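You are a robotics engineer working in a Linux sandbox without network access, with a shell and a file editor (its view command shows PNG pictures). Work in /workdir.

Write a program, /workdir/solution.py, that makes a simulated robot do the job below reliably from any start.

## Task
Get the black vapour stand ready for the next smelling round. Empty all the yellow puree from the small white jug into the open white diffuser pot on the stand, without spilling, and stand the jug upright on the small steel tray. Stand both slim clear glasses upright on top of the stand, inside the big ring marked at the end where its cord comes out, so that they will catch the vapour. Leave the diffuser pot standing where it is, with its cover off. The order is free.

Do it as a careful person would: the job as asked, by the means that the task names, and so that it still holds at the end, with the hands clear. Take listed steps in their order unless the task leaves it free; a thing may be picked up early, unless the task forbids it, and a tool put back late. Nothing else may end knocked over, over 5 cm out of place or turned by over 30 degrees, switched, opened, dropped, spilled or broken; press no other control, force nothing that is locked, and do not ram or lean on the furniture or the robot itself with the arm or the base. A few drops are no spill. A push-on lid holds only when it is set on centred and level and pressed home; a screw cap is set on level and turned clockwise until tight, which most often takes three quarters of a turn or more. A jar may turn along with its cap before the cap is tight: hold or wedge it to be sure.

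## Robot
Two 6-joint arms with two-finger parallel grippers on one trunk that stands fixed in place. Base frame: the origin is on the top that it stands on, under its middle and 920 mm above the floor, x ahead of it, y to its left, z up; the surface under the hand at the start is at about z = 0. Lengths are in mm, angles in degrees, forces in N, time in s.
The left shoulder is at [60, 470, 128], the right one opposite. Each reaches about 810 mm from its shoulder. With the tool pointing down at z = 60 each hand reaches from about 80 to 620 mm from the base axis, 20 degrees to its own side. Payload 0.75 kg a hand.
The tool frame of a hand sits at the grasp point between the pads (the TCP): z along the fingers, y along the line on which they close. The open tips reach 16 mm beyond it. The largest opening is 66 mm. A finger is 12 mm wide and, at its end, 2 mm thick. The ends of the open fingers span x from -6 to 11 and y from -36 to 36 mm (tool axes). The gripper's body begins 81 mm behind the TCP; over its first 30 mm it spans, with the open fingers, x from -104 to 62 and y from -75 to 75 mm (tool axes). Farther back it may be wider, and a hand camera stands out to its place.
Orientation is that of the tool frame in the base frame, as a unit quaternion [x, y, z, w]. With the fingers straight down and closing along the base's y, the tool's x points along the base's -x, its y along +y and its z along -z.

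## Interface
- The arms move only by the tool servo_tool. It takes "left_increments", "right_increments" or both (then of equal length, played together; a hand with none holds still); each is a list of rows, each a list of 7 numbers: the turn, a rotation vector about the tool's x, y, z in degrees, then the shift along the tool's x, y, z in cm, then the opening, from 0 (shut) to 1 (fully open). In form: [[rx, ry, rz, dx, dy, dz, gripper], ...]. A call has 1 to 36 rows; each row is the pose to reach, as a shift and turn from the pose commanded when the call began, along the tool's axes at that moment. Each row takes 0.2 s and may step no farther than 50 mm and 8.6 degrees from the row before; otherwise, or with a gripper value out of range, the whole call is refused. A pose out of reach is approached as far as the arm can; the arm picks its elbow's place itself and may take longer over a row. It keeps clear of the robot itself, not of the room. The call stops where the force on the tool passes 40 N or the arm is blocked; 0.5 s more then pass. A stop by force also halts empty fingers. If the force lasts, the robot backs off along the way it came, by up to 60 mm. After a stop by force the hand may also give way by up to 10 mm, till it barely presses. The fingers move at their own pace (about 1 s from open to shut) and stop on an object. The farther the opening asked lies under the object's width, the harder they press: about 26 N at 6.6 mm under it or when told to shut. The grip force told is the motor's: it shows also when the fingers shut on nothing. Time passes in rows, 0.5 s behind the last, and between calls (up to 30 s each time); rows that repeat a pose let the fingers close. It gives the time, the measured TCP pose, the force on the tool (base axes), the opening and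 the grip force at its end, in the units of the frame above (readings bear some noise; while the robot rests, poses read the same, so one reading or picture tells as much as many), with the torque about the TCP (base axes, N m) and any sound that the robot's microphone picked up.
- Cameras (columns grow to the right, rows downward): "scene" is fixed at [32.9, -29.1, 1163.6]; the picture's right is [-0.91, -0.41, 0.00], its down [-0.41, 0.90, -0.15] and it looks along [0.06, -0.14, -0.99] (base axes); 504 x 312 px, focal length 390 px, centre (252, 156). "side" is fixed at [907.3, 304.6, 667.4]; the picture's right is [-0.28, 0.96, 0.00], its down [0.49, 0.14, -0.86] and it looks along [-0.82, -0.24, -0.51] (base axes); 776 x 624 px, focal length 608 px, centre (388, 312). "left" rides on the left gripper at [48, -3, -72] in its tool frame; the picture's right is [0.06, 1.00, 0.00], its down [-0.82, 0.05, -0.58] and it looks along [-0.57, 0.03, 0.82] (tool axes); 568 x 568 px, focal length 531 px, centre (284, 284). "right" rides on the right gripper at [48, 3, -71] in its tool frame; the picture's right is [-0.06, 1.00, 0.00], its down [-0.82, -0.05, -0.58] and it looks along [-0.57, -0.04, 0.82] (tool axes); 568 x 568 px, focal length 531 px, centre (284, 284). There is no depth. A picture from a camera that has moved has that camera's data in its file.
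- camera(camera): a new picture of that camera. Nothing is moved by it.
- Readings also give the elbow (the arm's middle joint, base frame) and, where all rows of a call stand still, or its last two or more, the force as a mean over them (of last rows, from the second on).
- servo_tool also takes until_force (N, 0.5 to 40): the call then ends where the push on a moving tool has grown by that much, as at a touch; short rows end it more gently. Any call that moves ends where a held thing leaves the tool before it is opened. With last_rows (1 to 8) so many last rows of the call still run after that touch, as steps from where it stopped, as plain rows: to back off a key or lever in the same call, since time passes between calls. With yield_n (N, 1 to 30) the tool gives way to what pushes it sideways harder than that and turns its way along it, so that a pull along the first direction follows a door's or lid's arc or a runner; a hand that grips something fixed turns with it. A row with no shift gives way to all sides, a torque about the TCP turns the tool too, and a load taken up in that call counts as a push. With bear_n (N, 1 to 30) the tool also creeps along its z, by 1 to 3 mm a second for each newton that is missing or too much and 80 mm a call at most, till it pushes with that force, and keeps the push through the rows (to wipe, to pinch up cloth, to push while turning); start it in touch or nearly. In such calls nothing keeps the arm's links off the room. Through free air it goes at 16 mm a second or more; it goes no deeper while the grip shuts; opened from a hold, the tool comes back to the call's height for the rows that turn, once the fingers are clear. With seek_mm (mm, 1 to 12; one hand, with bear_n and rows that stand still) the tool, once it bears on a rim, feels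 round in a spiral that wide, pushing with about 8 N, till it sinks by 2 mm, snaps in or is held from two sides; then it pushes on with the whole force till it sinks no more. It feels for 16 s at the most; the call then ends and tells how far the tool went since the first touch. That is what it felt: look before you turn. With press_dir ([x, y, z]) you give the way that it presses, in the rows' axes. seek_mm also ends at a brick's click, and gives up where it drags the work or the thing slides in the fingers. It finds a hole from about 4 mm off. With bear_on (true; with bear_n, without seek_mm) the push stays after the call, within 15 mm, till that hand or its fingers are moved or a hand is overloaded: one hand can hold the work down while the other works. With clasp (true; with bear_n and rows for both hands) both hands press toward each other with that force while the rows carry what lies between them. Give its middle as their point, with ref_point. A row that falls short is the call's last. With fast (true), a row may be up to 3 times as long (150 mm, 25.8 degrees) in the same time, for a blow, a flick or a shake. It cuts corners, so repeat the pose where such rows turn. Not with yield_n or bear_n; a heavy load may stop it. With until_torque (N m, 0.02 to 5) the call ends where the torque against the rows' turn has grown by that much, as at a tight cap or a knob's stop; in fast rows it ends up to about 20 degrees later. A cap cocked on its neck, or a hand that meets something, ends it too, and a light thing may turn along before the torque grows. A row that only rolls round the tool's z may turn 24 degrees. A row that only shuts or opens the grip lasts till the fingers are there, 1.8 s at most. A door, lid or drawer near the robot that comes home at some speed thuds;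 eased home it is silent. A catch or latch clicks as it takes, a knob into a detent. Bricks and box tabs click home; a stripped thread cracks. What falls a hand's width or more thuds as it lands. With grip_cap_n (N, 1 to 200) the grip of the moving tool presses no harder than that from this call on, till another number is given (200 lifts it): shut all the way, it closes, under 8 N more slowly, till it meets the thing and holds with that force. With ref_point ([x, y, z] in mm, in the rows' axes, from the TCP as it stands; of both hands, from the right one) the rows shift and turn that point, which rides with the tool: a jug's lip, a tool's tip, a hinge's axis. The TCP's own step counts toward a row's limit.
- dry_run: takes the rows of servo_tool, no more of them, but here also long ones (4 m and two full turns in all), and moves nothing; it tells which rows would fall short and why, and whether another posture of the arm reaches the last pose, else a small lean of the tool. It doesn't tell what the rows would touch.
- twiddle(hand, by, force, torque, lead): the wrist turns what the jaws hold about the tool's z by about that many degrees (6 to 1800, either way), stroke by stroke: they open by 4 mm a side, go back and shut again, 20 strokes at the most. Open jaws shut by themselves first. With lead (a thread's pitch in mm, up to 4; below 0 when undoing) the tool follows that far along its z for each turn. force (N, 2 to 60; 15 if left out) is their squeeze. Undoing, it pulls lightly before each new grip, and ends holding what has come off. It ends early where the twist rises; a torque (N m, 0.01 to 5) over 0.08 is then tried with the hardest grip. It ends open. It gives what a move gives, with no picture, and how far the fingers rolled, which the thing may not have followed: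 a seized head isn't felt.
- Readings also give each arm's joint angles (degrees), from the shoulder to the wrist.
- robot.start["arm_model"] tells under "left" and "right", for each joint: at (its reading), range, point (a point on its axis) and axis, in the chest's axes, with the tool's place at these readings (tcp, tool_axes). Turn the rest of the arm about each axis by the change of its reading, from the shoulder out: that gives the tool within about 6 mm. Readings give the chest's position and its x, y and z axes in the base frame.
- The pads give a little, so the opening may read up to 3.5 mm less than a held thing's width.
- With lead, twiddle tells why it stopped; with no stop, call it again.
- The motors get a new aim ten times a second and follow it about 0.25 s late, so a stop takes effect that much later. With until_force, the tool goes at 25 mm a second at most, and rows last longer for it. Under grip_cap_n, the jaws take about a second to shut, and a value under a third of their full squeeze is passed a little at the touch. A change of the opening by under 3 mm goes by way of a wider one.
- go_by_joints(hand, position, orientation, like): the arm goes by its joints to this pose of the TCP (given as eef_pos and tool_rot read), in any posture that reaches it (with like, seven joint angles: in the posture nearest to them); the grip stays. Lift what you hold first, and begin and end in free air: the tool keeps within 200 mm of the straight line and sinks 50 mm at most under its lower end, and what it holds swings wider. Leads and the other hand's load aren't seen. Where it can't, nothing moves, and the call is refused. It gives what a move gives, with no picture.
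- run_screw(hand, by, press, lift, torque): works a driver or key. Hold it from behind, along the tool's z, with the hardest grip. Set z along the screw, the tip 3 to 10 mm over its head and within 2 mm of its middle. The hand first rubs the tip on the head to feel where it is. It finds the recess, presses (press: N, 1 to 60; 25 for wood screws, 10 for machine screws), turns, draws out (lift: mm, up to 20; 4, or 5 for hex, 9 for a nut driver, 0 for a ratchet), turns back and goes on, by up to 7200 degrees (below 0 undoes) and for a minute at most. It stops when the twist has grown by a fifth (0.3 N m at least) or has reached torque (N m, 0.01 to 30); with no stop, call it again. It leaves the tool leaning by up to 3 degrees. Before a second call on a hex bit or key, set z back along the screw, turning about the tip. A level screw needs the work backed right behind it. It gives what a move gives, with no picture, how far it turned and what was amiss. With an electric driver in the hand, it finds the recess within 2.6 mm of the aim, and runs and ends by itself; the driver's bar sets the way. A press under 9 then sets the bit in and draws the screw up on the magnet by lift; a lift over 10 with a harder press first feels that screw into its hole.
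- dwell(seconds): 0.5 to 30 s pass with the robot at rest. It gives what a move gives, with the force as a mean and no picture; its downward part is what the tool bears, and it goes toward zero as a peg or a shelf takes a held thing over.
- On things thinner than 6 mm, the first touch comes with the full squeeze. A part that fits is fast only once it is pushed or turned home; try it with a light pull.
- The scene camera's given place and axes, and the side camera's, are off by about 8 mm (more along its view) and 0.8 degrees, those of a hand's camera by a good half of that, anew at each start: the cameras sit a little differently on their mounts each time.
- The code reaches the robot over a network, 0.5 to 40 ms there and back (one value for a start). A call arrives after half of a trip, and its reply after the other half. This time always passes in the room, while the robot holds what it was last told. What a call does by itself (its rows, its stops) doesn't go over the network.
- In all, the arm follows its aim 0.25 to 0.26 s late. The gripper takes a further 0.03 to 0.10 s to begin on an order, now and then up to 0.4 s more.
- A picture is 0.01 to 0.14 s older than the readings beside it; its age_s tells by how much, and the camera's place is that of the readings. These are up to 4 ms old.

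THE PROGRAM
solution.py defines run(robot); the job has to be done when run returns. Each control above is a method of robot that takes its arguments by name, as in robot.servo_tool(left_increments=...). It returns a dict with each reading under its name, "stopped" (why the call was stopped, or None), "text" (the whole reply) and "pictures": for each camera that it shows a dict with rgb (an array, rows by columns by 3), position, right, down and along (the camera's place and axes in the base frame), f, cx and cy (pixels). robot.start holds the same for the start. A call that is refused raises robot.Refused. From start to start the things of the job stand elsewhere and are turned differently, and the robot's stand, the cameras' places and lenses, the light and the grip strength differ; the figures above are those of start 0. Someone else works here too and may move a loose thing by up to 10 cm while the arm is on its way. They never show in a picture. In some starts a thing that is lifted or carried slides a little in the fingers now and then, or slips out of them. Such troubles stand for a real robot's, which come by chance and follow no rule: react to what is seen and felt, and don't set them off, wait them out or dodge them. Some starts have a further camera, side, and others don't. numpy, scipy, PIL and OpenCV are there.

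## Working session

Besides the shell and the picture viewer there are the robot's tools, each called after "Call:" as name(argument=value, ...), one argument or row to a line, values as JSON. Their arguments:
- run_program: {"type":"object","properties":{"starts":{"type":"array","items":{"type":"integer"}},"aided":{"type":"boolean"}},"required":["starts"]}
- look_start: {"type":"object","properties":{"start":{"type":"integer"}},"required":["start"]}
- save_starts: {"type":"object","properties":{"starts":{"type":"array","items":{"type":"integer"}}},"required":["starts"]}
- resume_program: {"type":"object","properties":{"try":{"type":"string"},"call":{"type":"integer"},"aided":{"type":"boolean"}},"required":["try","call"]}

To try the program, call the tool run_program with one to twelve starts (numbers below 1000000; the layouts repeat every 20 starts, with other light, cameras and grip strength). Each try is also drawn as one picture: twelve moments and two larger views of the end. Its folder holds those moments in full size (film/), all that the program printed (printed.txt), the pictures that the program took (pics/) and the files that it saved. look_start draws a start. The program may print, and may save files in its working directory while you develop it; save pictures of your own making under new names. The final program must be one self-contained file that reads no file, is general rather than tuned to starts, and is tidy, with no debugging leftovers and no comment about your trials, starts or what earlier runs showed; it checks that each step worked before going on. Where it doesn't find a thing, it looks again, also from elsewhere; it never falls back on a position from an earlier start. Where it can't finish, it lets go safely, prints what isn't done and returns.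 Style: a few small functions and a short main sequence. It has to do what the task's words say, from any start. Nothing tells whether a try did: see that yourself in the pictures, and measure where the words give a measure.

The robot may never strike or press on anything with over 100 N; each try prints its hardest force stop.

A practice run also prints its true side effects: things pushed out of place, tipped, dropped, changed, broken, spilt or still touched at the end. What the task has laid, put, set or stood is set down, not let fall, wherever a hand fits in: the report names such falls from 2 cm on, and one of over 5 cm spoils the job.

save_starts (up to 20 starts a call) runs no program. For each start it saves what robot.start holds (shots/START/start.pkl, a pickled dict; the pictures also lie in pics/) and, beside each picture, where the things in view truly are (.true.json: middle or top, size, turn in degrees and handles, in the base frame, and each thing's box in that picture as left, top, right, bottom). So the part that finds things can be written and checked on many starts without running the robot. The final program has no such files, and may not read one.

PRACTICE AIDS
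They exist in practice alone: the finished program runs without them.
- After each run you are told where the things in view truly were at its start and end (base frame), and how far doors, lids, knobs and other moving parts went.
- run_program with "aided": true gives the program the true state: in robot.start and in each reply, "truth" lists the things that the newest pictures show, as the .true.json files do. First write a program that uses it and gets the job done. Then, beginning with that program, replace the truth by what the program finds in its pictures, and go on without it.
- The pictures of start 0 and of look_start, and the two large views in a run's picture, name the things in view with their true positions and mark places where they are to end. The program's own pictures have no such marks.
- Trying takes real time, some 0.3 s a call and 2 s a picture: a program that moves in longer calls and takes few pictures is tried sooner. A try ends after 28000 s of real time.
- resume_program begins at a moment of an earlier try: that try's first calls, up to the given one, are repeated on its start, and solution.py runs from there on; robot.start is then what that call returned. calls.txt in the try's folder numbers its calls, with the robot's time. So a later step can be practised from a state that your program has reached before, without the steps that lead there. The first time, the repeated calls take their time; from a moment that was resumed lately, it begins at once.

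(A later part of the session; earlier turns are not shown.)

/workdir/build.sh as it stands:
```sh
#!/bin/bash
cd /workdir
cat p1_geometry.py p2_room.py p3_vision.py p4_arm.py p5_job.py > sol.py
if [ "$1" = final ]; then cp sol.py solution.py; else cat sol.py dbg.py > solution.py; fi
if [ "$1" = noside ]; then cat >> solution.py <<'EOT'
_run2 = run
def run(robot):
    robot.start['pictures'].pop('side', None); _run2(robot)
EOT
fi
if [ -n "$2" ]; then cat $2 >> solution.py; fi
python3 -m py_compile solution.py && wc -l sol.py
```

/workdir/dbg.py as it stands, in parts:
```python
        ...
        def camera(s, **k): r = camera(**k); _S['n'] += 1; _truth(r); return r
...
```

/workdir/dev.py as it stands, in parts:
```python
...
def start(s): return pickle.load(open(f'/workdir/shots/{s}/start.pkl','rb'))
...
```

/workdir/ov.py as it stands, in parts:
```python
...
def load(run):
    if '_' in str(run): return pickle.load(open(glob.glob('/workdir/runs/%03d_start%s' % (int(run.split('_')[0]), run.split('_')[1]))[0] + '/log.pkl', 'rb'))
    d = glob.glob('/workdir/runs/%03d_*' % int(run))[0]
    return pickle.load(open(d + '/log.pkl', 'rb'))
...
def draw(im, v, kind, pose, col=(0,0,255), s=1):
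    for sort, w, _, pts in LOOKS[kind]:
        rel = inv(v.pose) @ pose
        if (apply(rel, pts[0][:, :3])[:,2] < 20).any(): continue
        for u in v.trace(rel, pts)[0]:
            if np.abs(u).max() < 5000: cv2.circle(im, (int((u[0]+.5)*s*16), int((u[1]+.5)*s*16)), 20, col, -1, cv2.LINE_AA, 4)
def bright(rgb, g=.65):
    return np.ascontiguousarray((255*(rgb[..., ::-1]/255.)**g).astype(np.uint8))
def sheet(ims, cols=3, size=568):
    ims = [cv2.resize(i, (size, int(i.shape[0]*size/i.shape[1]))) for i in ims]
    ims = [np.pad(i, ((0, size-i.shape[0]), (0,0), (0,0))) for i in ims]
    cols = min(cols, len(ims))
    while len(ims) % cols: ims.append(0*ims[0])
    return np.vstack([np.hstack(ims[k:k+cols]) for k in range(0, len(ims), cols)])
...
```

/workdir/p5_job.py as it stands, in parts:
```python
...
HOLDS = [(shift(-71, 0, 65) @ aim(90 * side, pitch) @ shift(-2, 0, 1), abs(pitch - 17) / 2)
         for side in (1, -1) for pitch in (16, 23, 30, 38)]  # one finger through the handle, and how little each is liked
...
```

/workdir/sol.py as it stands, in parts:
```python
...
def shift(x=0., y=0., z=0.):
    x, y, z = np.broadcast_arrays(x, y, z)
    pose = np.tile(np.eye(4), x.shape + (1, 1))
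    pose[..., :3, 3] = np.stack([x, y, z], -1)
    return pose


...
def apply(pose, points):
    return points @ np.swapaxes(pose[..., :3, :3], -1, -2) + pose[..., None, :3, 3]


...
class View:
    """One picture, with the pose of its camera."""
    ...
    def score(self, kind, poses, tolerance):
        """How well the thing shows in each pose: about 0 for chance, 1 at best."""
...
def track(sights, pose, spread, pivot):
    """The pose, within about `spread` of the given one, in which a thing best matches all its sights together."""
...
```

View /workdir/runs/020_start126/film.png

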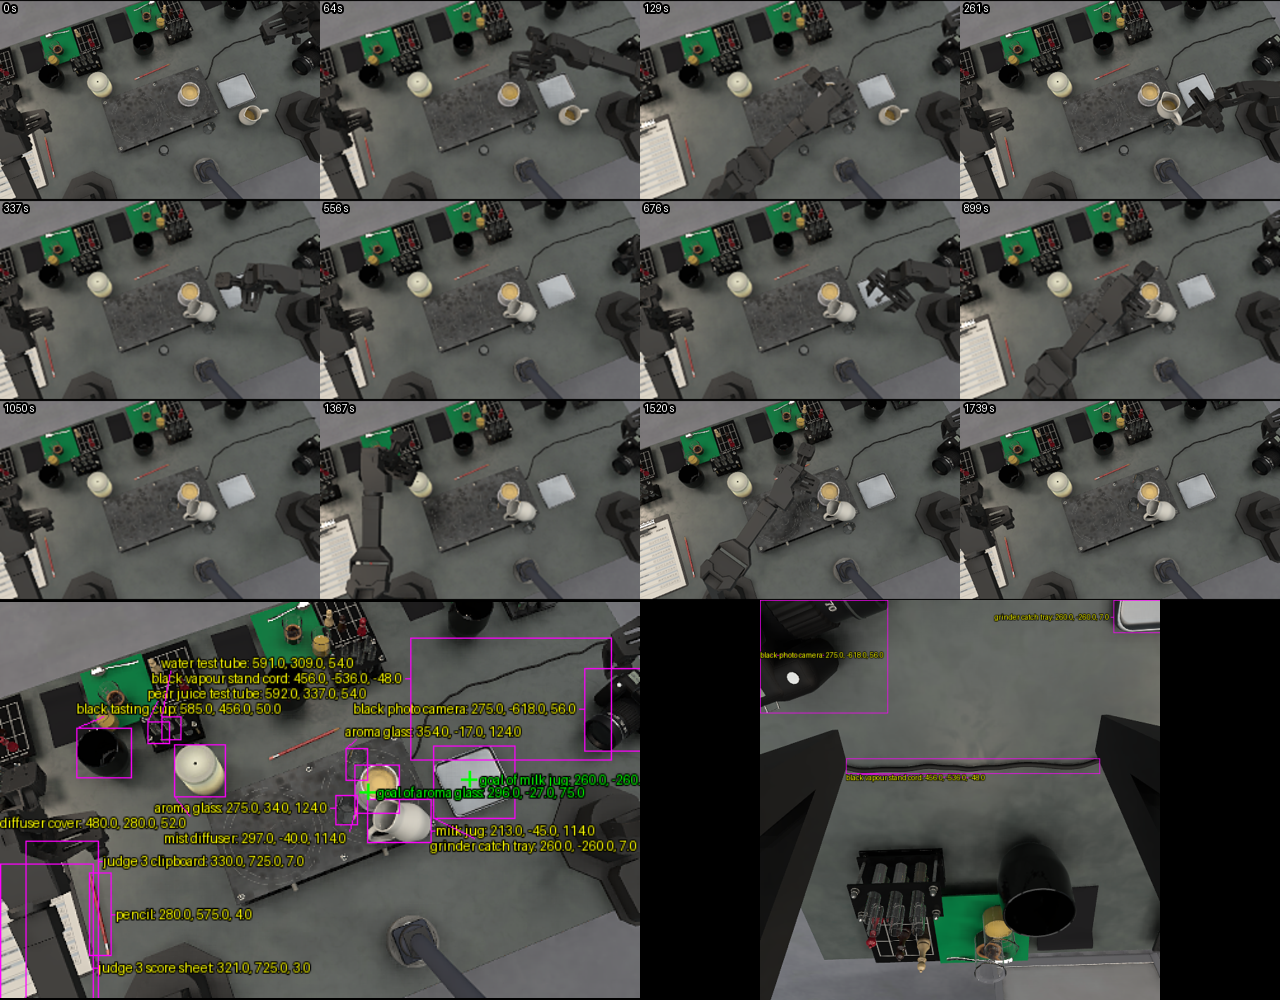

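```bash
cd /workdir; d=runs/020_start126; sed -n 1,260p $d/calls.txt | awk '{printf "%s:%s:%s ", $1,$2,substr($4,1,3)}' | fold -w 220; echo; ls $d/pics/*.png | head -70 | xargs -n1 basename | tr '\n' ' '
```

```text
1:0.1:cam 2:5.8:cam 3:5.9:cam 4:12.2:go_ 5:13.2:go_ 6:14.4:go_ 7:15.5:go_ 8:16.6:go_ 9:18.0:go_ 10:18.0:cam 11:19.4:go_ 12:20.6:go_ 13:20.6:cam 14:21.9:go_ 15:23.0:go_ 16:24.2:go_ 17:25.4:go_ 18:25.4:cam 19:26.7:go_ 20:2
7.9:go_ 21:29.1:go_ 22:30.3:go_ 23:31.5:go_ 24:32.7:go_ 25:33.9:go_ 26:35.1:go_ 27:35.1:cam 28:36.4:go_ 29:37.6:go_ 30:38.9:go_ 31:38.9:cam 32:40.2:go_ 33:41.3:go_ 34:42.4:go_ 35:42.4:cam 36:43.6:go_ 37:44.9:go_ 38:46.0:
go_ 39:47.1:go_ 40:48.5:go_ 41:49.7:go_ 42:50.7:go_ 43:51.7:go_ 44:52.7:go_ 45:52.7:cam 46:54.0:go_ 47:55.2:go_ 48:56.4:go_ 49:57.5:go_ 50:58.7:go_ 51:59.9:go_ 52:61.1:go_ 53:61.1:cam 54:62.4:go_ 55:63.6:go_ 56:64.8:go_ 
57:66.0:go_ 58:67.1:go_ 59:68.3:go_ 60:68.3:cam 61:69.6:go_ 62:70.8:go_ 63:71.9:go_ 64:71.9:cam 65:73.3:go_ 66:74.4:go_ 67:74.4:cam 68:75.7:go_ 69:77.0:go_ 70:77.0:cam 71:94.8:cam 72:102.2:cam 73:102.2:cam 74:108.9:go_ 7
5:110.2:go_ 76:111.4:go_ 77:112.5:go_ 78:113.6:go_ 79:114.6:go_ 80:115.6:go_ 81:116.8:go_ 82:116.8:cam 83:118.2:go_ 84:119.4:go_ 85:120.6:go_ 86:121.8:go_ 87:123.0:go_ 88:124.2:go_ 89:125.4:go_ 90:126.6:go_ 91:126.6:cam 
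92:127.8:go_ 93:129.0:go_ 94:130.1:go_ 95:130.1:cam 96:131.4:go_ 97:132.5:go_ 98:133.7:go_ 99:134.8:go_ 100:134.8:cam 101:136.2:go_ 102:137.1:go_ 103:138.2:go_ 104:139.2:go_ 105:139.2:cam 106:140.4:go_ 107:141.6:go_ 108:
141.6:cam 109:143.2:go_ 110:144.4:go_ 111:145.7:go_ 112:146.6:go_ 113:147.6:go_ 114:148.8:go_ 115:149.8:go_ 116:151.1:go_ 117:152.3:go_ 118:152.3:cam 119:153.7:go_ 120:154.9:go_ 121:156.1:go_ 122:157.4:go_ 123:158.6:go_ 
124:159.8:go_ 125:159.8:cam 126:161.1:go_ 127:162.3:go_ 128:162.3:cam 129:163.7:go_ 130:164.9:go_ 131:166.1:go_ 132:166.1:cam 133:167.3:go_ 134:168.4:go_ 135:169.5:go_ 136:169.5:cam 137:170.9:go_ 138:172.1:go_ 139:173.2:
go_ 140:174.4:go_ 141:175.6:go_ 142:176.8:go_ 143:178.0:go_ 144:179.2:go_ 145:179.2:cam 146:205.6:go_ 147:205.6:cam 148:213.3:go_ 149:213.3:cam 150:218.5:go_ 151:219.8:go_ 152:221.3:go_ 153:222.8:go_ 154:222.8:cam 155:22
6.6:go_ 156:228.0:go_ 157:229.4:go_ 158:230.9:go_ 159:230.9:cam 160:231.3:cam 161:231.3:cam 162:234.0:go_ 163:234.0:cam 164:236.3:go_ 165:237.4:go_ 166:238.6:go_ 167:239.7:go_ 168:240.9:go_ 169:242.0:go_ 170:242.0:cam 17
1:242.1:cam 172:244.6:ser 173:246.1:ser 174:246.1:cam 175:247.6:ser 176:247.6:cam 177:249.3:ser 178:250.8:ser 179:252.4:ser 180:254.7:ser 181:254.7:cam 182:254.7:cam 183:254.8:cam 184:257.9:go_ 185:258.9:go_ 186:259.9:go
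_ 187:261.1:go_ 188:261.1:cam 189:261.1:cam 190:261.2:cam 191:262.3:cam 192:262.3:cam 193:263.3:ser 194:264.0:ser 195:264.8:ser 196:265.5:ser 197:267.0:ser 198:267.7:ser 199:269.0:ser 200:269.0:cam 201:269.1:cam 202:269.
2:cam 203:270.8:ser 204:271.5:ser 205:272.6:ser 206:272.7:cam 207:272.7:cam 208:272.8:cam 209:274.9:ser 210:275.8:ser 211:276.5:ser 212:277.5:ser 213:278.4:ser 214:279.3:ser 215:280.2:ser 216:281.2:ser 217:287.7:dwe 218:
293.8:ser 219:293.8:cam 220:293.8:cam 221:296.8:go_ 222:298.3:ser 223:300.4:ser 224:301.1:ser 225:303.1:ser 226:303.1:cam 227:303.1:cam 228:305.3:go_ 229:306.5:go_ 230:306.5:cam 231:308.4:go_ 232:308.4:cam 233:309.9:go_ 
234:309.9:cam 235:311.7:go_ 236:312.9:go_ 237:314.4:go_ 238:315.8:go_ 239:315.9:cam 240:317.2:go_ 241:317.2:cam 242:319.1:go_ 243:319.1:cam 244:320.9:go_ 245:322.3:go_ 246:323.6:go_ 247:324.9:go_ 248:326.2:go_ 249:326.2:
cam 250:327.8:go_ 251:327.8:cam 252:329.8:go_ 253:331.0:go_ 254:331.0:cam 255:332.7:go_ 256:333.9:go_ 257:335.0:go_ 258:335.0:cam 259:336.8:go_ 260:338.0:go_ 
000_left.png 000_right.png 000_scene.png 000_side.png 001_scene.png 002_scene.png 003_side.png 012_left.png 015_left.png 021_left.png 032_left.png 036_left.png 041_left.png 053_right.png 062_right.png 070_right.png 075_right.png 078_right.png 082_right.png 083_scene.png 084_scene.png 085_side.png 096_left.png 1000_right.png 1002_right.png 1005_right.png 1009_right.png 1012_right.png 1014_right.png 1017_right.png 1020_right.png 1022_right.png 1025_right.png 1027_right.png 1034_right.png 1042_right.png 1043_scene.png 1044_side.png 1047_right.png 1049_right.png 1051_right.png 1056_right.png 1058_right.png 1060_right.png 1062_right.png 1064_right.png 1067_right.png 106_left.png 1070_right.png 1072_right.png 1076_right.png 1078_right.png 1080_right.png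 1082_right.png 1085_right.png 1088_right.png 1090_right.png 1092_right.png 1094_right.png 1096_right.png 1098_right.png 1102_right.png 1106_right.png 1109_right.png 1112_right.png 1115_right.png 1118_right.png 111_left.png 1121_right.png 1125_right.png 
```

```bash
cd /workdir && d=runs/020_start126; ls $d/pics/*.png | xargs -n1 basename | sort -n | awk -F_ '$1>150 && $1<300' | tr '\n' ' '; echo; ls $d/film; cat $d/pics/$(ls $d/pics | grep json | sort -n | awk -F_ '$1>200' | head -1); cat mont.py
```

```text
152_right.png 156_right.png 166_right.png 169_right.png 171_right.png 177_left.png 183_right.png 184_scene.png 185_side.png 187_right.png 194_scene.png 195_side.png 198_right.png 200_right.png 205_scene.png 206_side.png 207_right.png 212_scene.png 213_side.png 214_right.png 215_scene.png 216_side.png 224_scene.png 225_side.png 226_right.png 230_scene.png 231_side.png 232_right.png 244_scene.png 245_side.png 251_scene.png 252_side.png 255_right.png 257_right.png 259_right.png 264_left.png 266_left.png 269_left.png 275_right.png 277_right.png 280_right.png 284_right.png 288_right.png 290_right.png 294_right.png 296_right.png 298_right.png 
00_0s.png
01_64s.png
02_129s.png
03_261s.png
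04_337s.png
05_556s.png
06_676s.png
07_899s.png
08_1050s.png
09_1367s.png
10_1520s.png
11_1739s.png
{"position": [66.3, 164.1, 1108.5], "right": [-0.3525, -0.9358, 0.0], "down": [-0.9066, 0.3415, -0.2479], "along": [0.232, -0.0874, -0.9688], "f": 416.6, "cx": 252.0, "cy": 156.0, "age_s": 0.079}import sys,cv2,numpy as np,os
def mont(files,out,cols=3,scale=1.0,labels=None):
    ims=[cv2.imread(f) if isinstance(f,str) else f.copy() for f in files]
    h=max(i.shape[0] for i in ims); w=max(i.shape[1] for i in ims)
    o=[]
    for k,(f,i) in enumerate(zip(files,ims)):
        c=np.zeros((h,w,3),np.uint8); c[:i.shape[0],:i.shape[1]]=i
        if scale!=1: c=cv2.resize(c,None,fx=scale,fy=scale,interpolation=cv2.INTER_AREA if scale<1 else cv2.INTER_CUBIC)
        lab=labels[k] if labels else (os.path.basename(f)[:-4] if isinstance(f,str) else str(k))
        cv2.putText(c,lab,(4,14),0,0.5,(0,255,255),1); o.append(c)
    while len(o)%cols: o.append(o[0]*0)
    cv2.imwrite(out,np.vstack([np.hstack(o[i:i+cols]) for i in range(0,len(o),cols)]))
if __name__=='__main__':
    mont(sys.argv[4:],sys.argv[1],int(sys.argv[2]),float(sys.argv[3]))
```

```bash
cd /workdir/runs/020_start126/pics && python3 /workdir/mont.py /workdir/v/a.png 3 0.7 200_right.png 207_right.png 214_right.png 226_right.png 232_right.png 206_side.png 231_side.png 245_side.png 252_side.png
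```

```text
(no output)
```

View /workdir/v/a.png

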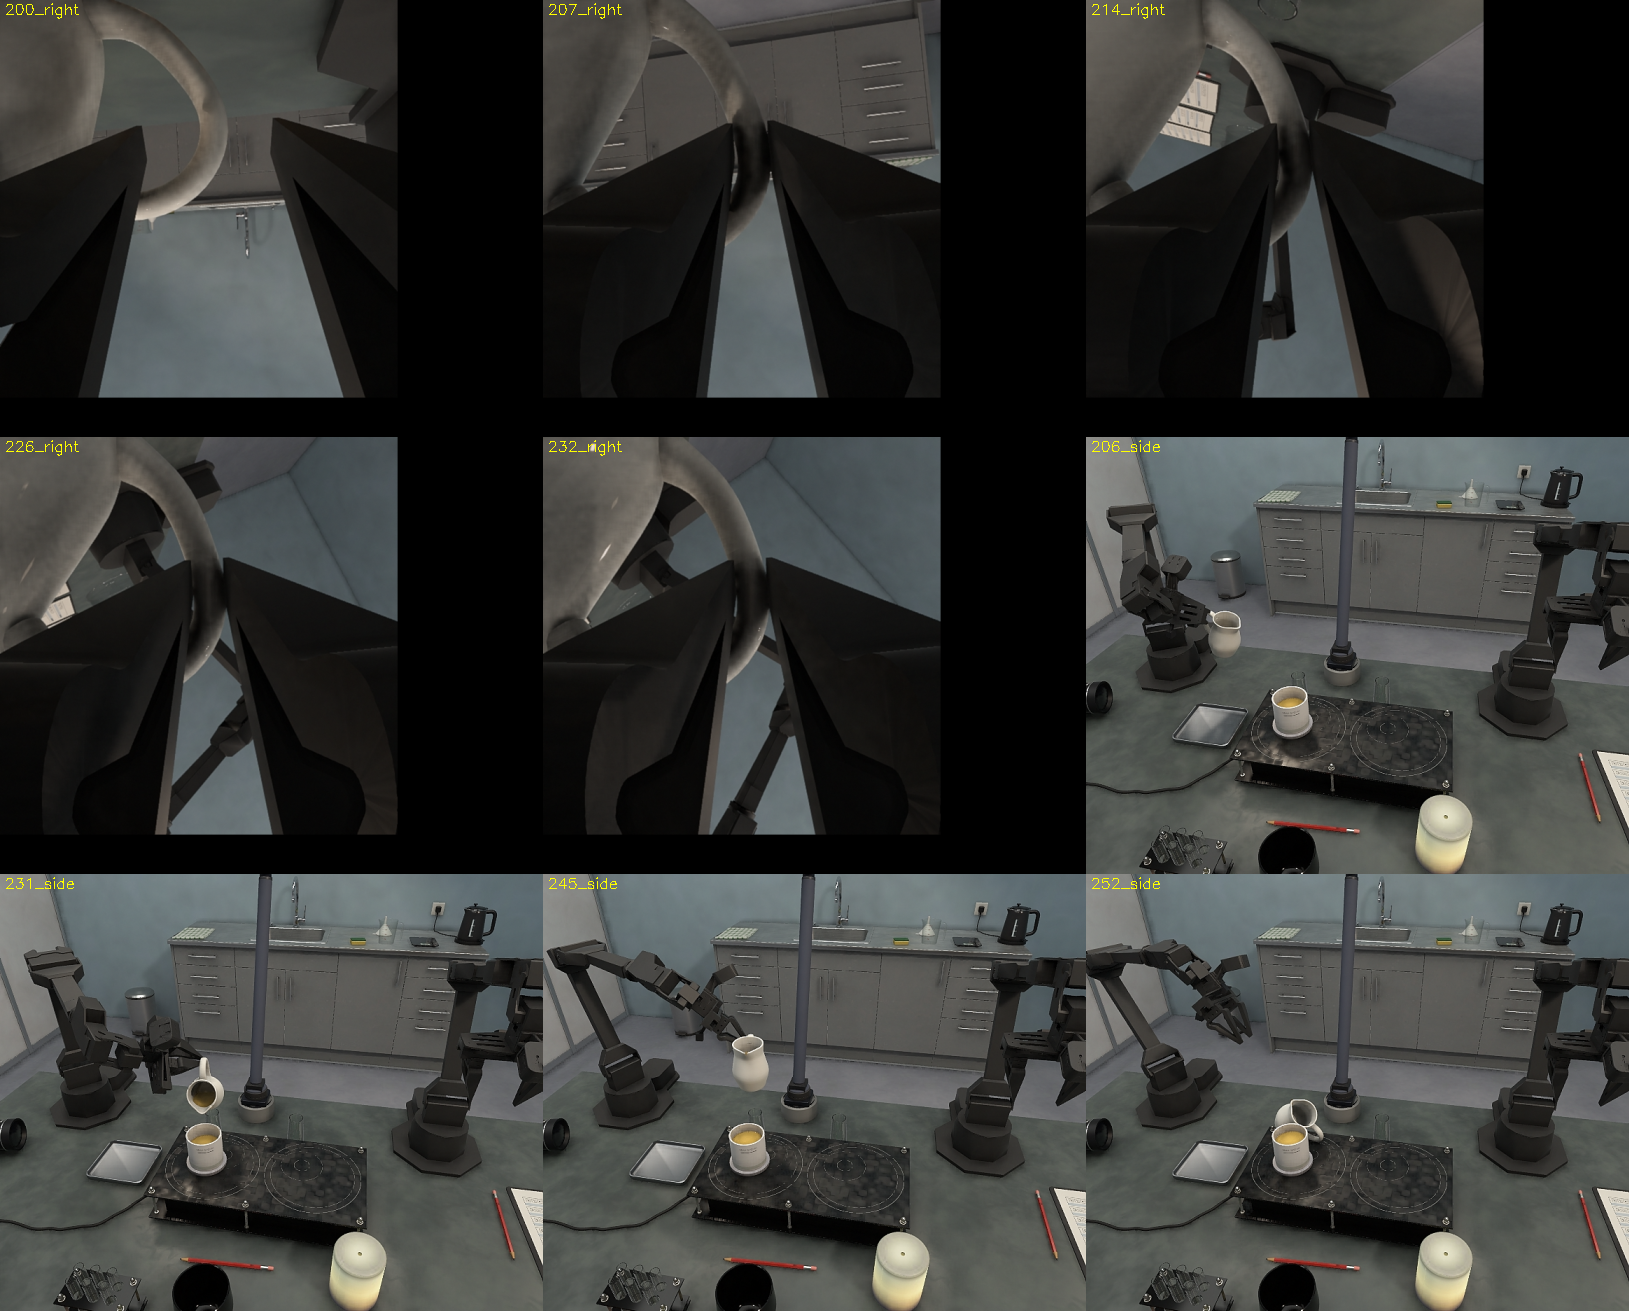

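```bash
cd /workdir/runs/020_start126/pics && python3 - <<'E'
import cv2,numpy as np
def c(f,x,y,w=110,s=4):
    im=cv2.imread(f); im=(255*(im/255.)**.7).astype(np.uint8)
    im=cv2.copyMakeBorder(im,200,200,200,200,0)
    return cv2.resize(im[y+200-w//2:y+200+w//2,x+200-w//2:x+200+w//2],(520,520),interpolation=cv2.INTER_CUBIC)
a=np.hstack([c('213_side.png',290,260,160),c('216_side.png',290,260,160),c('245_side.png',290,260,160)])
b=np.hstack([c('212_scene.png',335,165,110),c('215_scene.png',335,165,110),c('244_scene.png',335,165,110)])
cv2.imwrite('/workdir/v/a.png',np.vstack([a,b]))
E
cd /workdir; grep -l "left the tool" runs/*/printed.txt; grep -h -B3 "left the tool" runs/*/printed.txt | sed -E 's/ +/ /g' | grep -v "^--" | cut -c1-170 | tail -60
```

```text
runs/010_start8/printed.txt
runs/016_start17/printed.txt
runs/017_start47/printed.txt
runs/020_start126/printed.txt
 285 452 #221 jaws w 34.9 f 33.3
 285 452 #221 > lift left
 286 454 #222 slide to [ 70.8 108.4 100.4] err [ -0.1 4.5 -16.9] F [0.4, 1.2, -9.6] w 34.9
 288 457 #223 STOPPED stopped in row 8 (left hand): the held thing left the tool; the commanded pose is now the measured one | [0.4, -3.9, 5.3] [-0.9, -0.4, -1.2]
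 288 457 #223 ! lift the left arm was stopped: stopped in row 8 (left hand): the held thing left the tool; the commanded pose is now the measured one
 288 457 #223 ! serve_glass the left arm was stopped: stopped in row 8 (left hand): the held thing left the tool; the commanded pose is now the measured one
stand the first glass in the ring: the left arm was stopped: stopped in row 8 (left hand): the held thing left the tool; the commanded pose is now the measured one
 235 469 #197 jaws w 35.4 f 33.1
 235 469 #197 > lift left
 237 471 #198 slide to [ 83.4 63.8 101.3] err [ -0. 4. -18.5] F [0.4, -0.3, -8.3] w 35.4
 239 473 #199 STOPPED stopped in row 8 (left hand): the held thing left the tool; the commanded pose is now the measured one | [1.6, -4.5, 4.7] [-0.1, -1.1, -1.4]
 239 473 #199 ! lift the left arm was stopped: stopped in row 8 (left hand): the held thing left the tool; the commanded pose is now the measured one
 239 473 #199 ! move_glass the left arm was stopped: stopped in row 8 (left hand): the held thing left the tool; the commanded pose is now the measured one
stand the first glass in the ring: the left arm was stopped: stopped in row 8 (left hand): the held thing left the tool; the commanded pose is now the measured one
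 258 500 #215 jaws w 35.6 f 33.1
 258 500 #215 > lift left
 260 502 #216 slide to [79.6 62.6 99.2] err [ 0.5 4.6 -19.2] F [-0.1, 1.2, -9.6] w 35.6
 262 505 #217 STOPPED stopped in row 8 (left hand): the held thing left the tool; the commanded pose is now the measured one | [-0.7, -3.4, 6.2] [-0.1, -0.1, -0.9]
 262 505 #217 ! lift the left arm was stopped: stopped in row 8 (left hand): the held thing left the tool; the commanded pose is now the measured one
 262 505 #217 ! move_glass the left arm was stopped: stopped in row 8 (left hand): the held thing left the tool; the commanded pose is now the measured one
stand the first glass in the ring: the left arm was stopped: stopped in row 8 (left hand): the held thing left the tool; the commanded pose is now the measured one
 272 695 #217 jaws w 35.6 f 29.0
 272 695 #217 > lift left
 273 700 #218 slide to [ 8.5 133.7 101. ] err [ 0.8 5.2 -16.2] F [-1.1, -0.9, -10.0] w 35.6
 276 706 #219 STOPPED stopped in row 10 (left hand): the held thing left the tool; the commanded pose is now the measured one | [0.2, -4.5, 4.8] [0.2, 0.0, 0.1]
 276 706 #219 ! lift the left arm was stopped: stopped in row 10 (left hand): the held thing left the tool; the commanded pose is now the measured one
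 276 706 #219 ! move_glass the left arm was stopped: stopped in row 10 (left hand): the held thing left the tool; the commanded pose is now the measured one
stand the first glass in the ring: the left arm was stopped: stopped in row 10 (left hand): the held thing left the tool; the commanded pose is now the measured one
find the things: the pictures of the pot and the jug do not agree
empty the jug and stand it on the tray: the right arm was stopped: stopped (right hand): the held thing left the tool; the commanded pose is now the measured one
```

View /workdir/v/a.png

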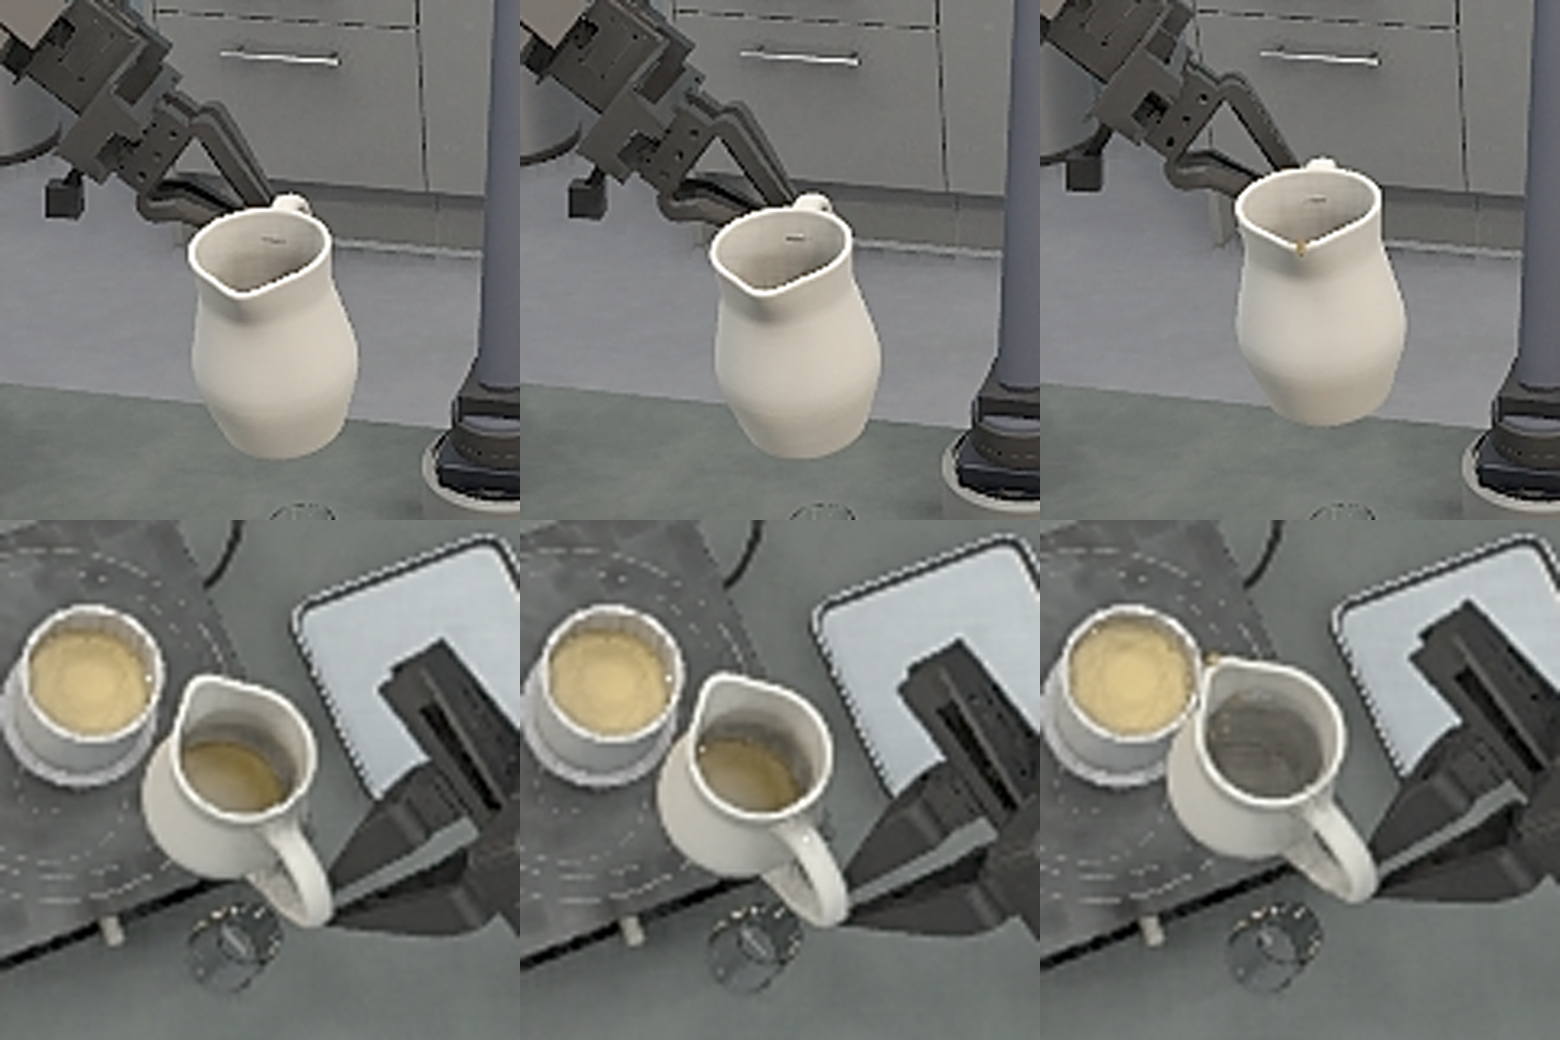

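```bash
cd /workdir && cat > solution.py <<'E'
def run(robot):
    print(robot.start['text'][:1800])
    for c in ('right', 'side'):
        r = robot.camera(camera=c)
        print([t for t in r.get('truth', []) if 'jug' in t['name']])
E
```

```text
(no output)
```

Call:
resume_program(
  try="020_start126",
  call=221,
  aided=true,
)

```text
start 126: the program ran to its end; ended at 296 s after 2 calls; force stops 0; side effects: milk jug is still touched; picture: runs/021_start126/film.png
truly, at the start (base frame, mm): milk jug middle [135.0, -265.0, 50.0], turned -97.0 degrees; mist diffuser middle [295.0, -41.0, 114.0], turned 112.0 degrees; catch tray top [260.0, -260.0, 4.0], turned -90.0 degrees; aroma glass middle [149.0, -74.0, 49.0], turned 101.0 degrees; second vapour ring top [296.0, -27.0, 75.0], turned -90.0 degrees; aroma glass middle [133.0, 128.0, 49.0], turned -111.0 degrees; pencil middle [280.0, 575.0, 4.0], turned -2.0 degrees; diffuser cover middle [480.0, 280.0, 52.0], turned -90.0 degrees; grinder catch tray middle [260.0, -260.0, 7.0], turned -90.0 degrees; black tasting cup middle [585.0, 456.0, 50.0], turned -90.0 degrees; judge 3 score sheet middle [321.0, 725.0, 3.0]; judge 3 clipboard middle [330.0, 725.0, 7.0], turned -89.0 degrees; pear juice test tube middle [592.0, 337.0, 54.0], turned -92.0 degrees; water test tube middle [591.0, 309.0, 54.0], turned -92.0 degrees; cherry juice test tube middle [615.0, 336.0, 54.0], turned -92.0 degrees; water test tube middle [589.0, 653.0, 54.0], turned -88.0 degrees
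truly, at the end (base frame, mm): milk jug middle [208.0, -126.0, 218.0], turned 177.0 degrees; mist diffuser middle [295.0, -41.0, 114.0], turned 112.0 degrees; catch tray top [260.0, -260.0, 4.0], turned -90.0 degrees; aroma glass middle [149.0, -74.0, 49.0], turned 101.0 degrees; second vapour ring top [296.0, -27.0, 75.0], turned -90.0 degrees; aroma glass middle [133.0, 128.0, 49.0], turned -111.0 degrees; grinder catch tray middle [260.0, -260.0, 7.0], turned -90.0 degrees; black vapour stand middle [296.0, 80.0, 43.0], turned -90.0 degrees; pencil middle [280.0, 575.0, 4.0], turned -2.0 degrees; diffuser cover middle [480.0, 280.0, 52.0], turned -90.0 degrees; black tasting cup middle [585.0, 456.0, 50.0], turned -90.0 degrees; judge 3 score sheet middle [321.0, 725.0, 3.0]; judge 3 clipboard middle [330.0, 725.0, 7.0], turned -89.0 degrees; pear juice test tube middle [592.0, 337.0, 54.0], turned -92.0 degrees; water test tube middle [591.0, 309.0, 54.0], turned -92.0 degrees; cherry juice test tube middle [615.0, 336.0, 54.0], turned -92.0 degrees
time: 296.4
left_eef_pos: [307.0, 469.1, 316.9]
left_tool_rot: [0.004, 1.0, 0.015, -0.002]
left_wrist_force: [1.6, -0.1, -0.2]
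left_wrist_torque: [0.01, 0.02, 0.04]
left_grip_width: 65.9
left_grasp_force: 0.0
left_joint angles: [1.6, -18.7, 0.0, 92.2, -1.8, 106.8, 0.7]
left_elbow: [19.6, 471.3, 430.4]
right_eef_pos: [157.2, -138.4, 244.5]
right_tool_rot: [0.724, -0.598, -0.195, -0.285]
right_wrist_force: [7.0, 10.2, 3.3]
right_wrist_torque: [-0.22, 0.32, 0.1]
right_grip_width: 8.0
right_grasp_force: 33.1
right_joint angles: [67.0, -26.1, 0.0, 121.3, 15.8, 47.0, -40.7]
right_elbow: [27.5, -543.5, 421.9]
chest position: [0.1, 0.0, 128.0]
chest axes: [[1.0, 0.0, 0.0], [0.0, 1.0, 0.0], [0.0, 0.0, 1.0]]
[{'name': 'milk jug', 'centre': [208.0, -125.0, 218.0], 'size': [115.0, 75.0, 100.0], 'yaw': 177.0, 'tilt': 13, 'foot_top_z': [156.0, 281.0], 'handles': [[157.0, -120.0, 238.0]]}]
[{'name': 'milk jug', 'centre': [208.0, -126.0, 218.0], 'size': [115.0, 75.0, 100.0], 'yaw': 177.0, 'tilt': 13, 'foot_top_z': [156.0, 281.0], 'handles': [[157.0, -120.0, 238.0]]}]
```

```bash
cd /workdir && ls runs/021_start126/pics | head; python3 mont.py v/a.png 3 0.9 runs/020_start126/pics/207_right.png runs/020_start126/pics/232_right.png $(ls runs/021_start126/pics/*_right.png | tail -1); grep -h -E "feel" runs/01[5-7]_*/printed.txt | sed -E 's/ +/ /g' | grep -E "grip \[ ?-[5-8]" | cut -c1-100 | head -70
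```

```text
254_right.json
254_right.png
255_side.json
255_side.png
 145 287 #113 feel grip [-68.4 0.7 66.3] thing (28.4 -155.6 150.9 y119 t6.0)
 151 303 #120 feel grip [-69.4 -0.9 66.4] thing (331.2 28.6 166.7 y130 t11.1)
 154 314 #125 feel grip [-68.9 -2. 66.7] thing (331.4 31.0 168.5 y119 t1.3)
 163 335 #137 feel grip [-69.4 -0.2 66.1] thing (356.3 -0.8 190.1 y119 t44.2)
 167 345 #143 feel grip [-69.4 -0.2 66.1] thing (351.7 -4.5 179.4 y120 t59.4)
 192 416 #159 feel grip [-69.3 -1. 63.9] thing (230.7 -216.4 156.6 y68 t11.7)
 114 232 #89 feel grip [-69.8 -0.5 64. ] thing (99.4 -178.4 143.6 y-110 t7.2)
 117 243 #93 feel grip [-67.4 2.5 64.1] thing (96.6 -180.8 155.5 y-104 t1.8)
 156 318 #128 feel grip [-69.4 0.3 62. ] thing (100.0 -180.2 144.4 y-110 t7.4)
 159 328 #132 feel grip [-67.7 1.6 64.1] thing (94.7 -184.9 155.6 y-107 t0.2)
 199 402 #167 feel grip [-68.8 1.8 64.3] thing (103.1 -180.3 143.5 y-111 t7.6)
 210 426 #178 feel grip [-69.8 -0.6 63.4] thing (291.8 77.9 176.3 y131 t2.7)
 220 448 #192 feel grip [-69.8 -0.6 63.4] thing (319.8 49.3 172.5 y130 t44.3)
 222 456 #196 feel grip [-69.8 -0.6 63.4] thing (321.1 47.8 179.0 y130 t59.2)
 247 522 #212 feel grip [-69. 0. 64.7] thing (252.0 -180.6 153.5 y90 t1.4)
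 162 310 #126 feel grip [-69.9 -1.1 66.2] thing (-9.0 -309.4 158.1 y-68 t5.1)
 173 336 #137 feel grip [-69.8 -0.5 65.8] thing (187.6 -98.4 175.8 y-47 t6.6)
 180 353 #147 feel grip [-69.8 -0.5 65.8] thing (167.0 -56.1 168.4 y-40 t44.5)
 182 361 #151 feel grip [-69.8 -0.5 65.8] thing (164.4 -54.0 175.4 y-40 t59.3)
 207 431 #169 feel grip [-68.3 0.4 66. ] thing (273.5 -513.6 157.8 y-148 t9.1)
 151 293 #119 feel grip [-68.7 1.1 68.3] thing (34.5 -165.4 149.0 y77 t5.8)
 153 301 #123 feel grip [-64.8 -1. 69.3] thing (214.3 -49.6 172.5 y30 t1.0)
 160 320 #133 feel grip [-66.2 -1.7 67.1] thing (180.4 -59.5 172.2 y32 t48.0)
 164 330 #139 feel grip [-67.9 -2.9 64.8] thing (191.2 -71.1 178.0 y23 t56.7)
 189 395 #156 feel grip [-68. -1.5 64.3] thing (261.4 -239.0 159.5 y42 t20.2)
 191 404 #160 feel grip [-68.2 -0.2 64. ] thing (253.9 -233.8 156.1 y41 t18.8)
 164 316 #126 feel grip [-68.8 -2.1 68.6] thing (94.7 -162.5 146.5 y72 t5.1)
 170 331 #133 feel grip [-66.5 1.9 66.2] thing (187.1 145.9 166.9 y11 t6.0)
 181 356 #148 feel grip [-67.5 -0.1 68.9] thing (149.6 147.9 168.2 y8 t44.0)
 183 363 #152 feel grip [-67.8 -2.3 69.3] thing (156.5 149.8 173.6 y7 t54.3)
 217 449 #172 feel grip [-71.9 0.1 68.4] thing (259.2 -121.5 146.8 y-39 t4.9)
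 152 303 #112 feel grip [-69.4 -0.3 64.6] thing (143.1 -253.4 150.7 y-59 t2.2)
 171 339 #124 feel grip [-68.5 3.2 64.7] thing (219.7 105.4 168.0 y-37 t3.0)
 180 360 #137 feel grip [-69.6 1. 66. ] thing (198.0 140.6 168.2 y-41 t44.7)
 183 368 #141 feel grip [-68.7 -0.6 63.9] thing (191.1 139.2 180.8 y-42 t61.6)
 211 441 #162 feel grip [-69.2 -0.7 65.7] thing (258.5 -256.5 157.9 y-82 t7.4)
 118 232 #93 feel grip [-68. -0.4 64. ] thing (96.8 -175.5 141.9 y-108 t6.8)
 124 246 #100 feel grip [-69.8 -1.6 60.4] thing (309.1 96.6 177.2 y160 t10.3)
 133 267 #113 feel grip [-69.5 0.9 60.7] thing (347.3 84.3 170.2 y163 t44.4)
 135 274 #117 feel grip [-69.5 0.9 60.7] thing (350.9 86.8 181.3 y158 t60.0)
 165 355 #139 feel grip [-68.9 0.7 65.2] thing (255.1 -182.5 145.6 y-152 t4.4)
 153 281 #124 feel grip [-69.1 -1.6 64.6] thing (2.7 -140.3 152.2 y119 t4.3)
 160 297 #131 feel grip [-70.3 -3.3 65.7] thing (380.5 -30.4 167.3 y121 t4.4)
 170 319 #145 feel grip [-69.5 -2. 62.9] thing (413.7 -56.1 175.9 y119 t45.0)
 173 328 #150 feel grip [-67.9 -0.4 61.6] thing (396.8 -68.7 177.9 y127 t61.0)
 201 403 #171 feel grip [-69.1 -2.1 61.5] thing (263.7 -238.6 153.1 y68 t8.2)
 129 241 #101 feel grip [-68.4 -2.2 65.5] thing (106.0 -127.9 140.6 y-164 t5.5)
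 135 256 #108 feel grip [-68.3 -1.5 65.6] thing (389.2 133.0 162.2 y152 t5.4)
 144 277 #121 feel grip [-67.9 0.7 66.6] thing (429.2 127.4 179.7 y152 t43.3)
 148 287 #126 feel grip [-67.8 5.5 66.9] thing (435.1 124.5 189.9 y149 t62.3)
 183 381 #147 feel grip [-67.4 5.4 65.2] thing (256.8 -115.0 154.5 y128 t8.8)
 186 388 #151 feel grip [-68. 4.3 65.3] thing (259.6 -114.3 162.6 y120 t0.9)
 137 261 #108 feel grip [-68.8 -2. 63.9] thing (124.1 -144.9 145.8 y13 t12.4)
 141 271 #113 feel grip [-68.5 -2.4 63.5] thing (250.5 99.7 168.5 y-6 t6.7)
 150 293 #126 feel grip [-67.9 -3.1 65.9] thing (211.6 118.3 170.8 y-1 t43.1)
 153 301 #130 feel grip [-67.3 -1.4 61.4] thing (205.6 110.5 183.3 y3 t64.4)
 186 390 #155 feel grip [-68. -0.9 64.5] thing (277.9 -77.9 148.5 y27 t6.4)
 149 252 #122 feel grip [-70.4 1.6 65.1] thing (112.8 -127.4 145.0 y36 t6.5)
 152 261 #126 feel grip [-70.5 1.6 68.3] thing (230.5 23.0 170.5 y10 t2.6)
 159 277 #136 feel grip [-69.2 -0.3 64.9] thing (187.1 24.2 174.5 y8 t45.5)
 162 285 #141 feel grip [-69.5 -1.4 64.8] thing (186.1 20.8 174.0 y9 t58.4)
 190 356 #159 feel grip [-69.7 0.5 67.5] thing (262.8 -263.3 157.7 y-68 t7.6)
 128 238 #101 feel grip [-70.1 -0. 66.9] thing (110.5 -243.0 154.3 y-91 t2.2)
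 140 262 #113 feel grip [-70. -3.6 68.7] thing (215.1 95.5 178.6 y9 t7.2)
 144 272 #118 feel grip [-69.1 -0.5 66.1] thing (208.2 70.5 166.0 y10 t9.0)
 154 293 #132 feel grip [-67.7 -0.4 62.5] thing (175.5 71.8 178.6 y7 t44.5)
 158 303 #138 feel grip [-66.4 -4.5 62.5] thing (169.4 75.3 174.3 y4 t59.5)
 187 371 #157 feel grip [-69.1 -1.8 64.6] thing (260.7 -260.5 154.7 y-64 t0.7)
 148 315 #120 feel grip [-69.6 -1.1 66.4] thing (69.3 -114.2 142.0 y-19 t6.1)
 159 347 #130 feel grip [-68.6 -0.9 66.3] thing (263.1 -2.4 198.9 y-5 t6.5)
```

View /workdir/v/a.png

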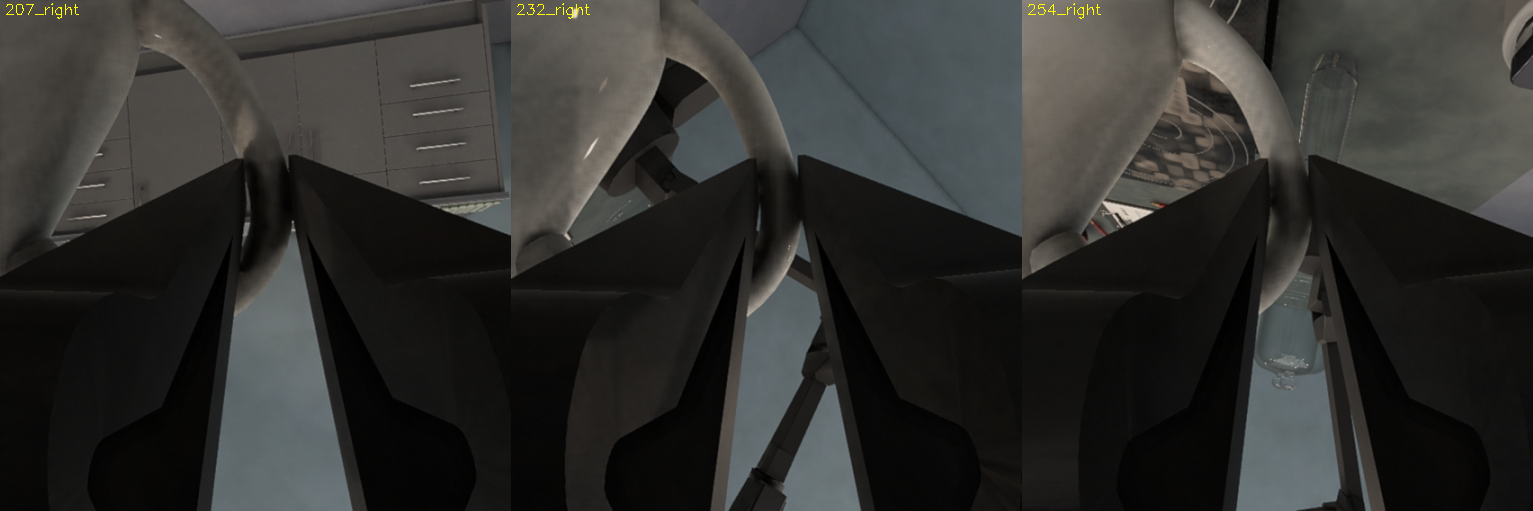

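```bash
cd /workdir && for d in runs/01[5-7]_*; do echo -n "$(basename $d): "; sed -E 's/ +/ /g' $d/printed.txt | awk '/> lift/{p=1} /> let_go/{if(p)exit} p&&/slide/{w=$NF; if(w!=l)printf "%s ",w; l=w}'; echo; done; cat > t28.py <<'E'
from ov import *
import json
np.set_printoptions(precision=1,suppress=True,linewidth=200)
def pic(f):
    j=json.load(open(f[:-4]+'.json')); j['rgb']=cv2.imread(f)[...,::-1].copy(); return j
def intool(hand,j):
    # nominal camera in the tool frame
    s=1 if hand=='right' else -1
    T=np.eye(4); T[:3,0]=(-.06*s,1,0); T[:3,1]=(-.82,-.05*s,-.58); T[:3,2]=(-.57,-.04*s,.82); u,_,v=np.linalg.svd(T[:3,:3]); T[:3,:3]=u@v; T[:3,3]=(48,3*s,-71.5); return T
if __name__=='__main__':
  ims=[]
  for f,w in [('runs/020_start126/pics/200_right.png',33),('runs/020_start126/pics/207_right.png',9),('runs/020_start126/pics/214_right.png',9),('runs/020_start126/pics/232_right.png',9),('runs/021_start126/pics/254_right.png',8)]:
    j=pic(f); v=View(j,'right'); v.pose=intool('right',j)
    out=[]
    for grip,_ in HOLDS[3::4]:
        P=inv(grip) if w<20 else shift(z=35.)@inv(grip); piv=shift(*grip[:3,3])
        v.ignore_fingers(np.eye(4),w)
        for k in range(3): P=track([(v,'held handle')],P,np.array([3,7,6,12,6,6.]),piv)
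        out.append((float(v.score('held handle',P[None],.5)[0]),P))
    s,P=max(out,key=lambda o:o[0])
    print(f[-13:],round(s,2),'bar in tool',apply(P,np.array([[-71.,0,65]]))[0])
    im=bright(v.rgb); draw(im,v,'held handle',P); ims.append(im)
  cv2.imwrite('v/a.png',sheet(ims,3,500))
E
./build.sh final; OMP_NUM_THREADS=1 python3 t28.py
```

```text
015_start11: 8.9 8.8 7.7 8.0 7.9 
015_start12: 9.8 9.6 9.5 
015_start13: 9.1 9.0 8.5 8.4 8.0 
015_start14: 8.4 7.6 7.7 
015_start8: 9.2 8.8 8.3 
015_start9: 8.6 8.5 8.4 8.3 
016_start12: 9.6 9.5 9.2 
016_start15: 8.6 8.1 
016_start16: 9.6 9.3 9.0 9.1 8.5 
016_start17: 9.7 9.6 9.0 8.4 
016_start18: 8.9 7.9 
016_start19: 9.2 8.5 8.4 
017_start44: 8.6 8.7 8.5 8.4 8.3 7.9 
017_start45: 8.9 8.7 8.3 8.4 8.3 7.9 
017_start47: 10.3 10.1 9.6 9.5 9.6 9.4 
017_start50: 8.5 8.1 7.9 7.4 7.2 6.9 
017_start53: 9.2 9.1 9.0 8.8 
017_start56: 9.4 9.2 9.1 9.0 
1286 sol.py
200_right.png 0.53 bar in tool [ 0.9  3.9 34.4]
207_right.png 0.41 bar in tool [5.8 2.2 6.3]
214_right.png 0.5 bar in tool [1.3 3.  9.4]
232_right.png 0.52 bar in tool [-2.1  3.9 17.1]
254_right.png 0.49 bar in tool [-3.6  4.3 16.2]
```

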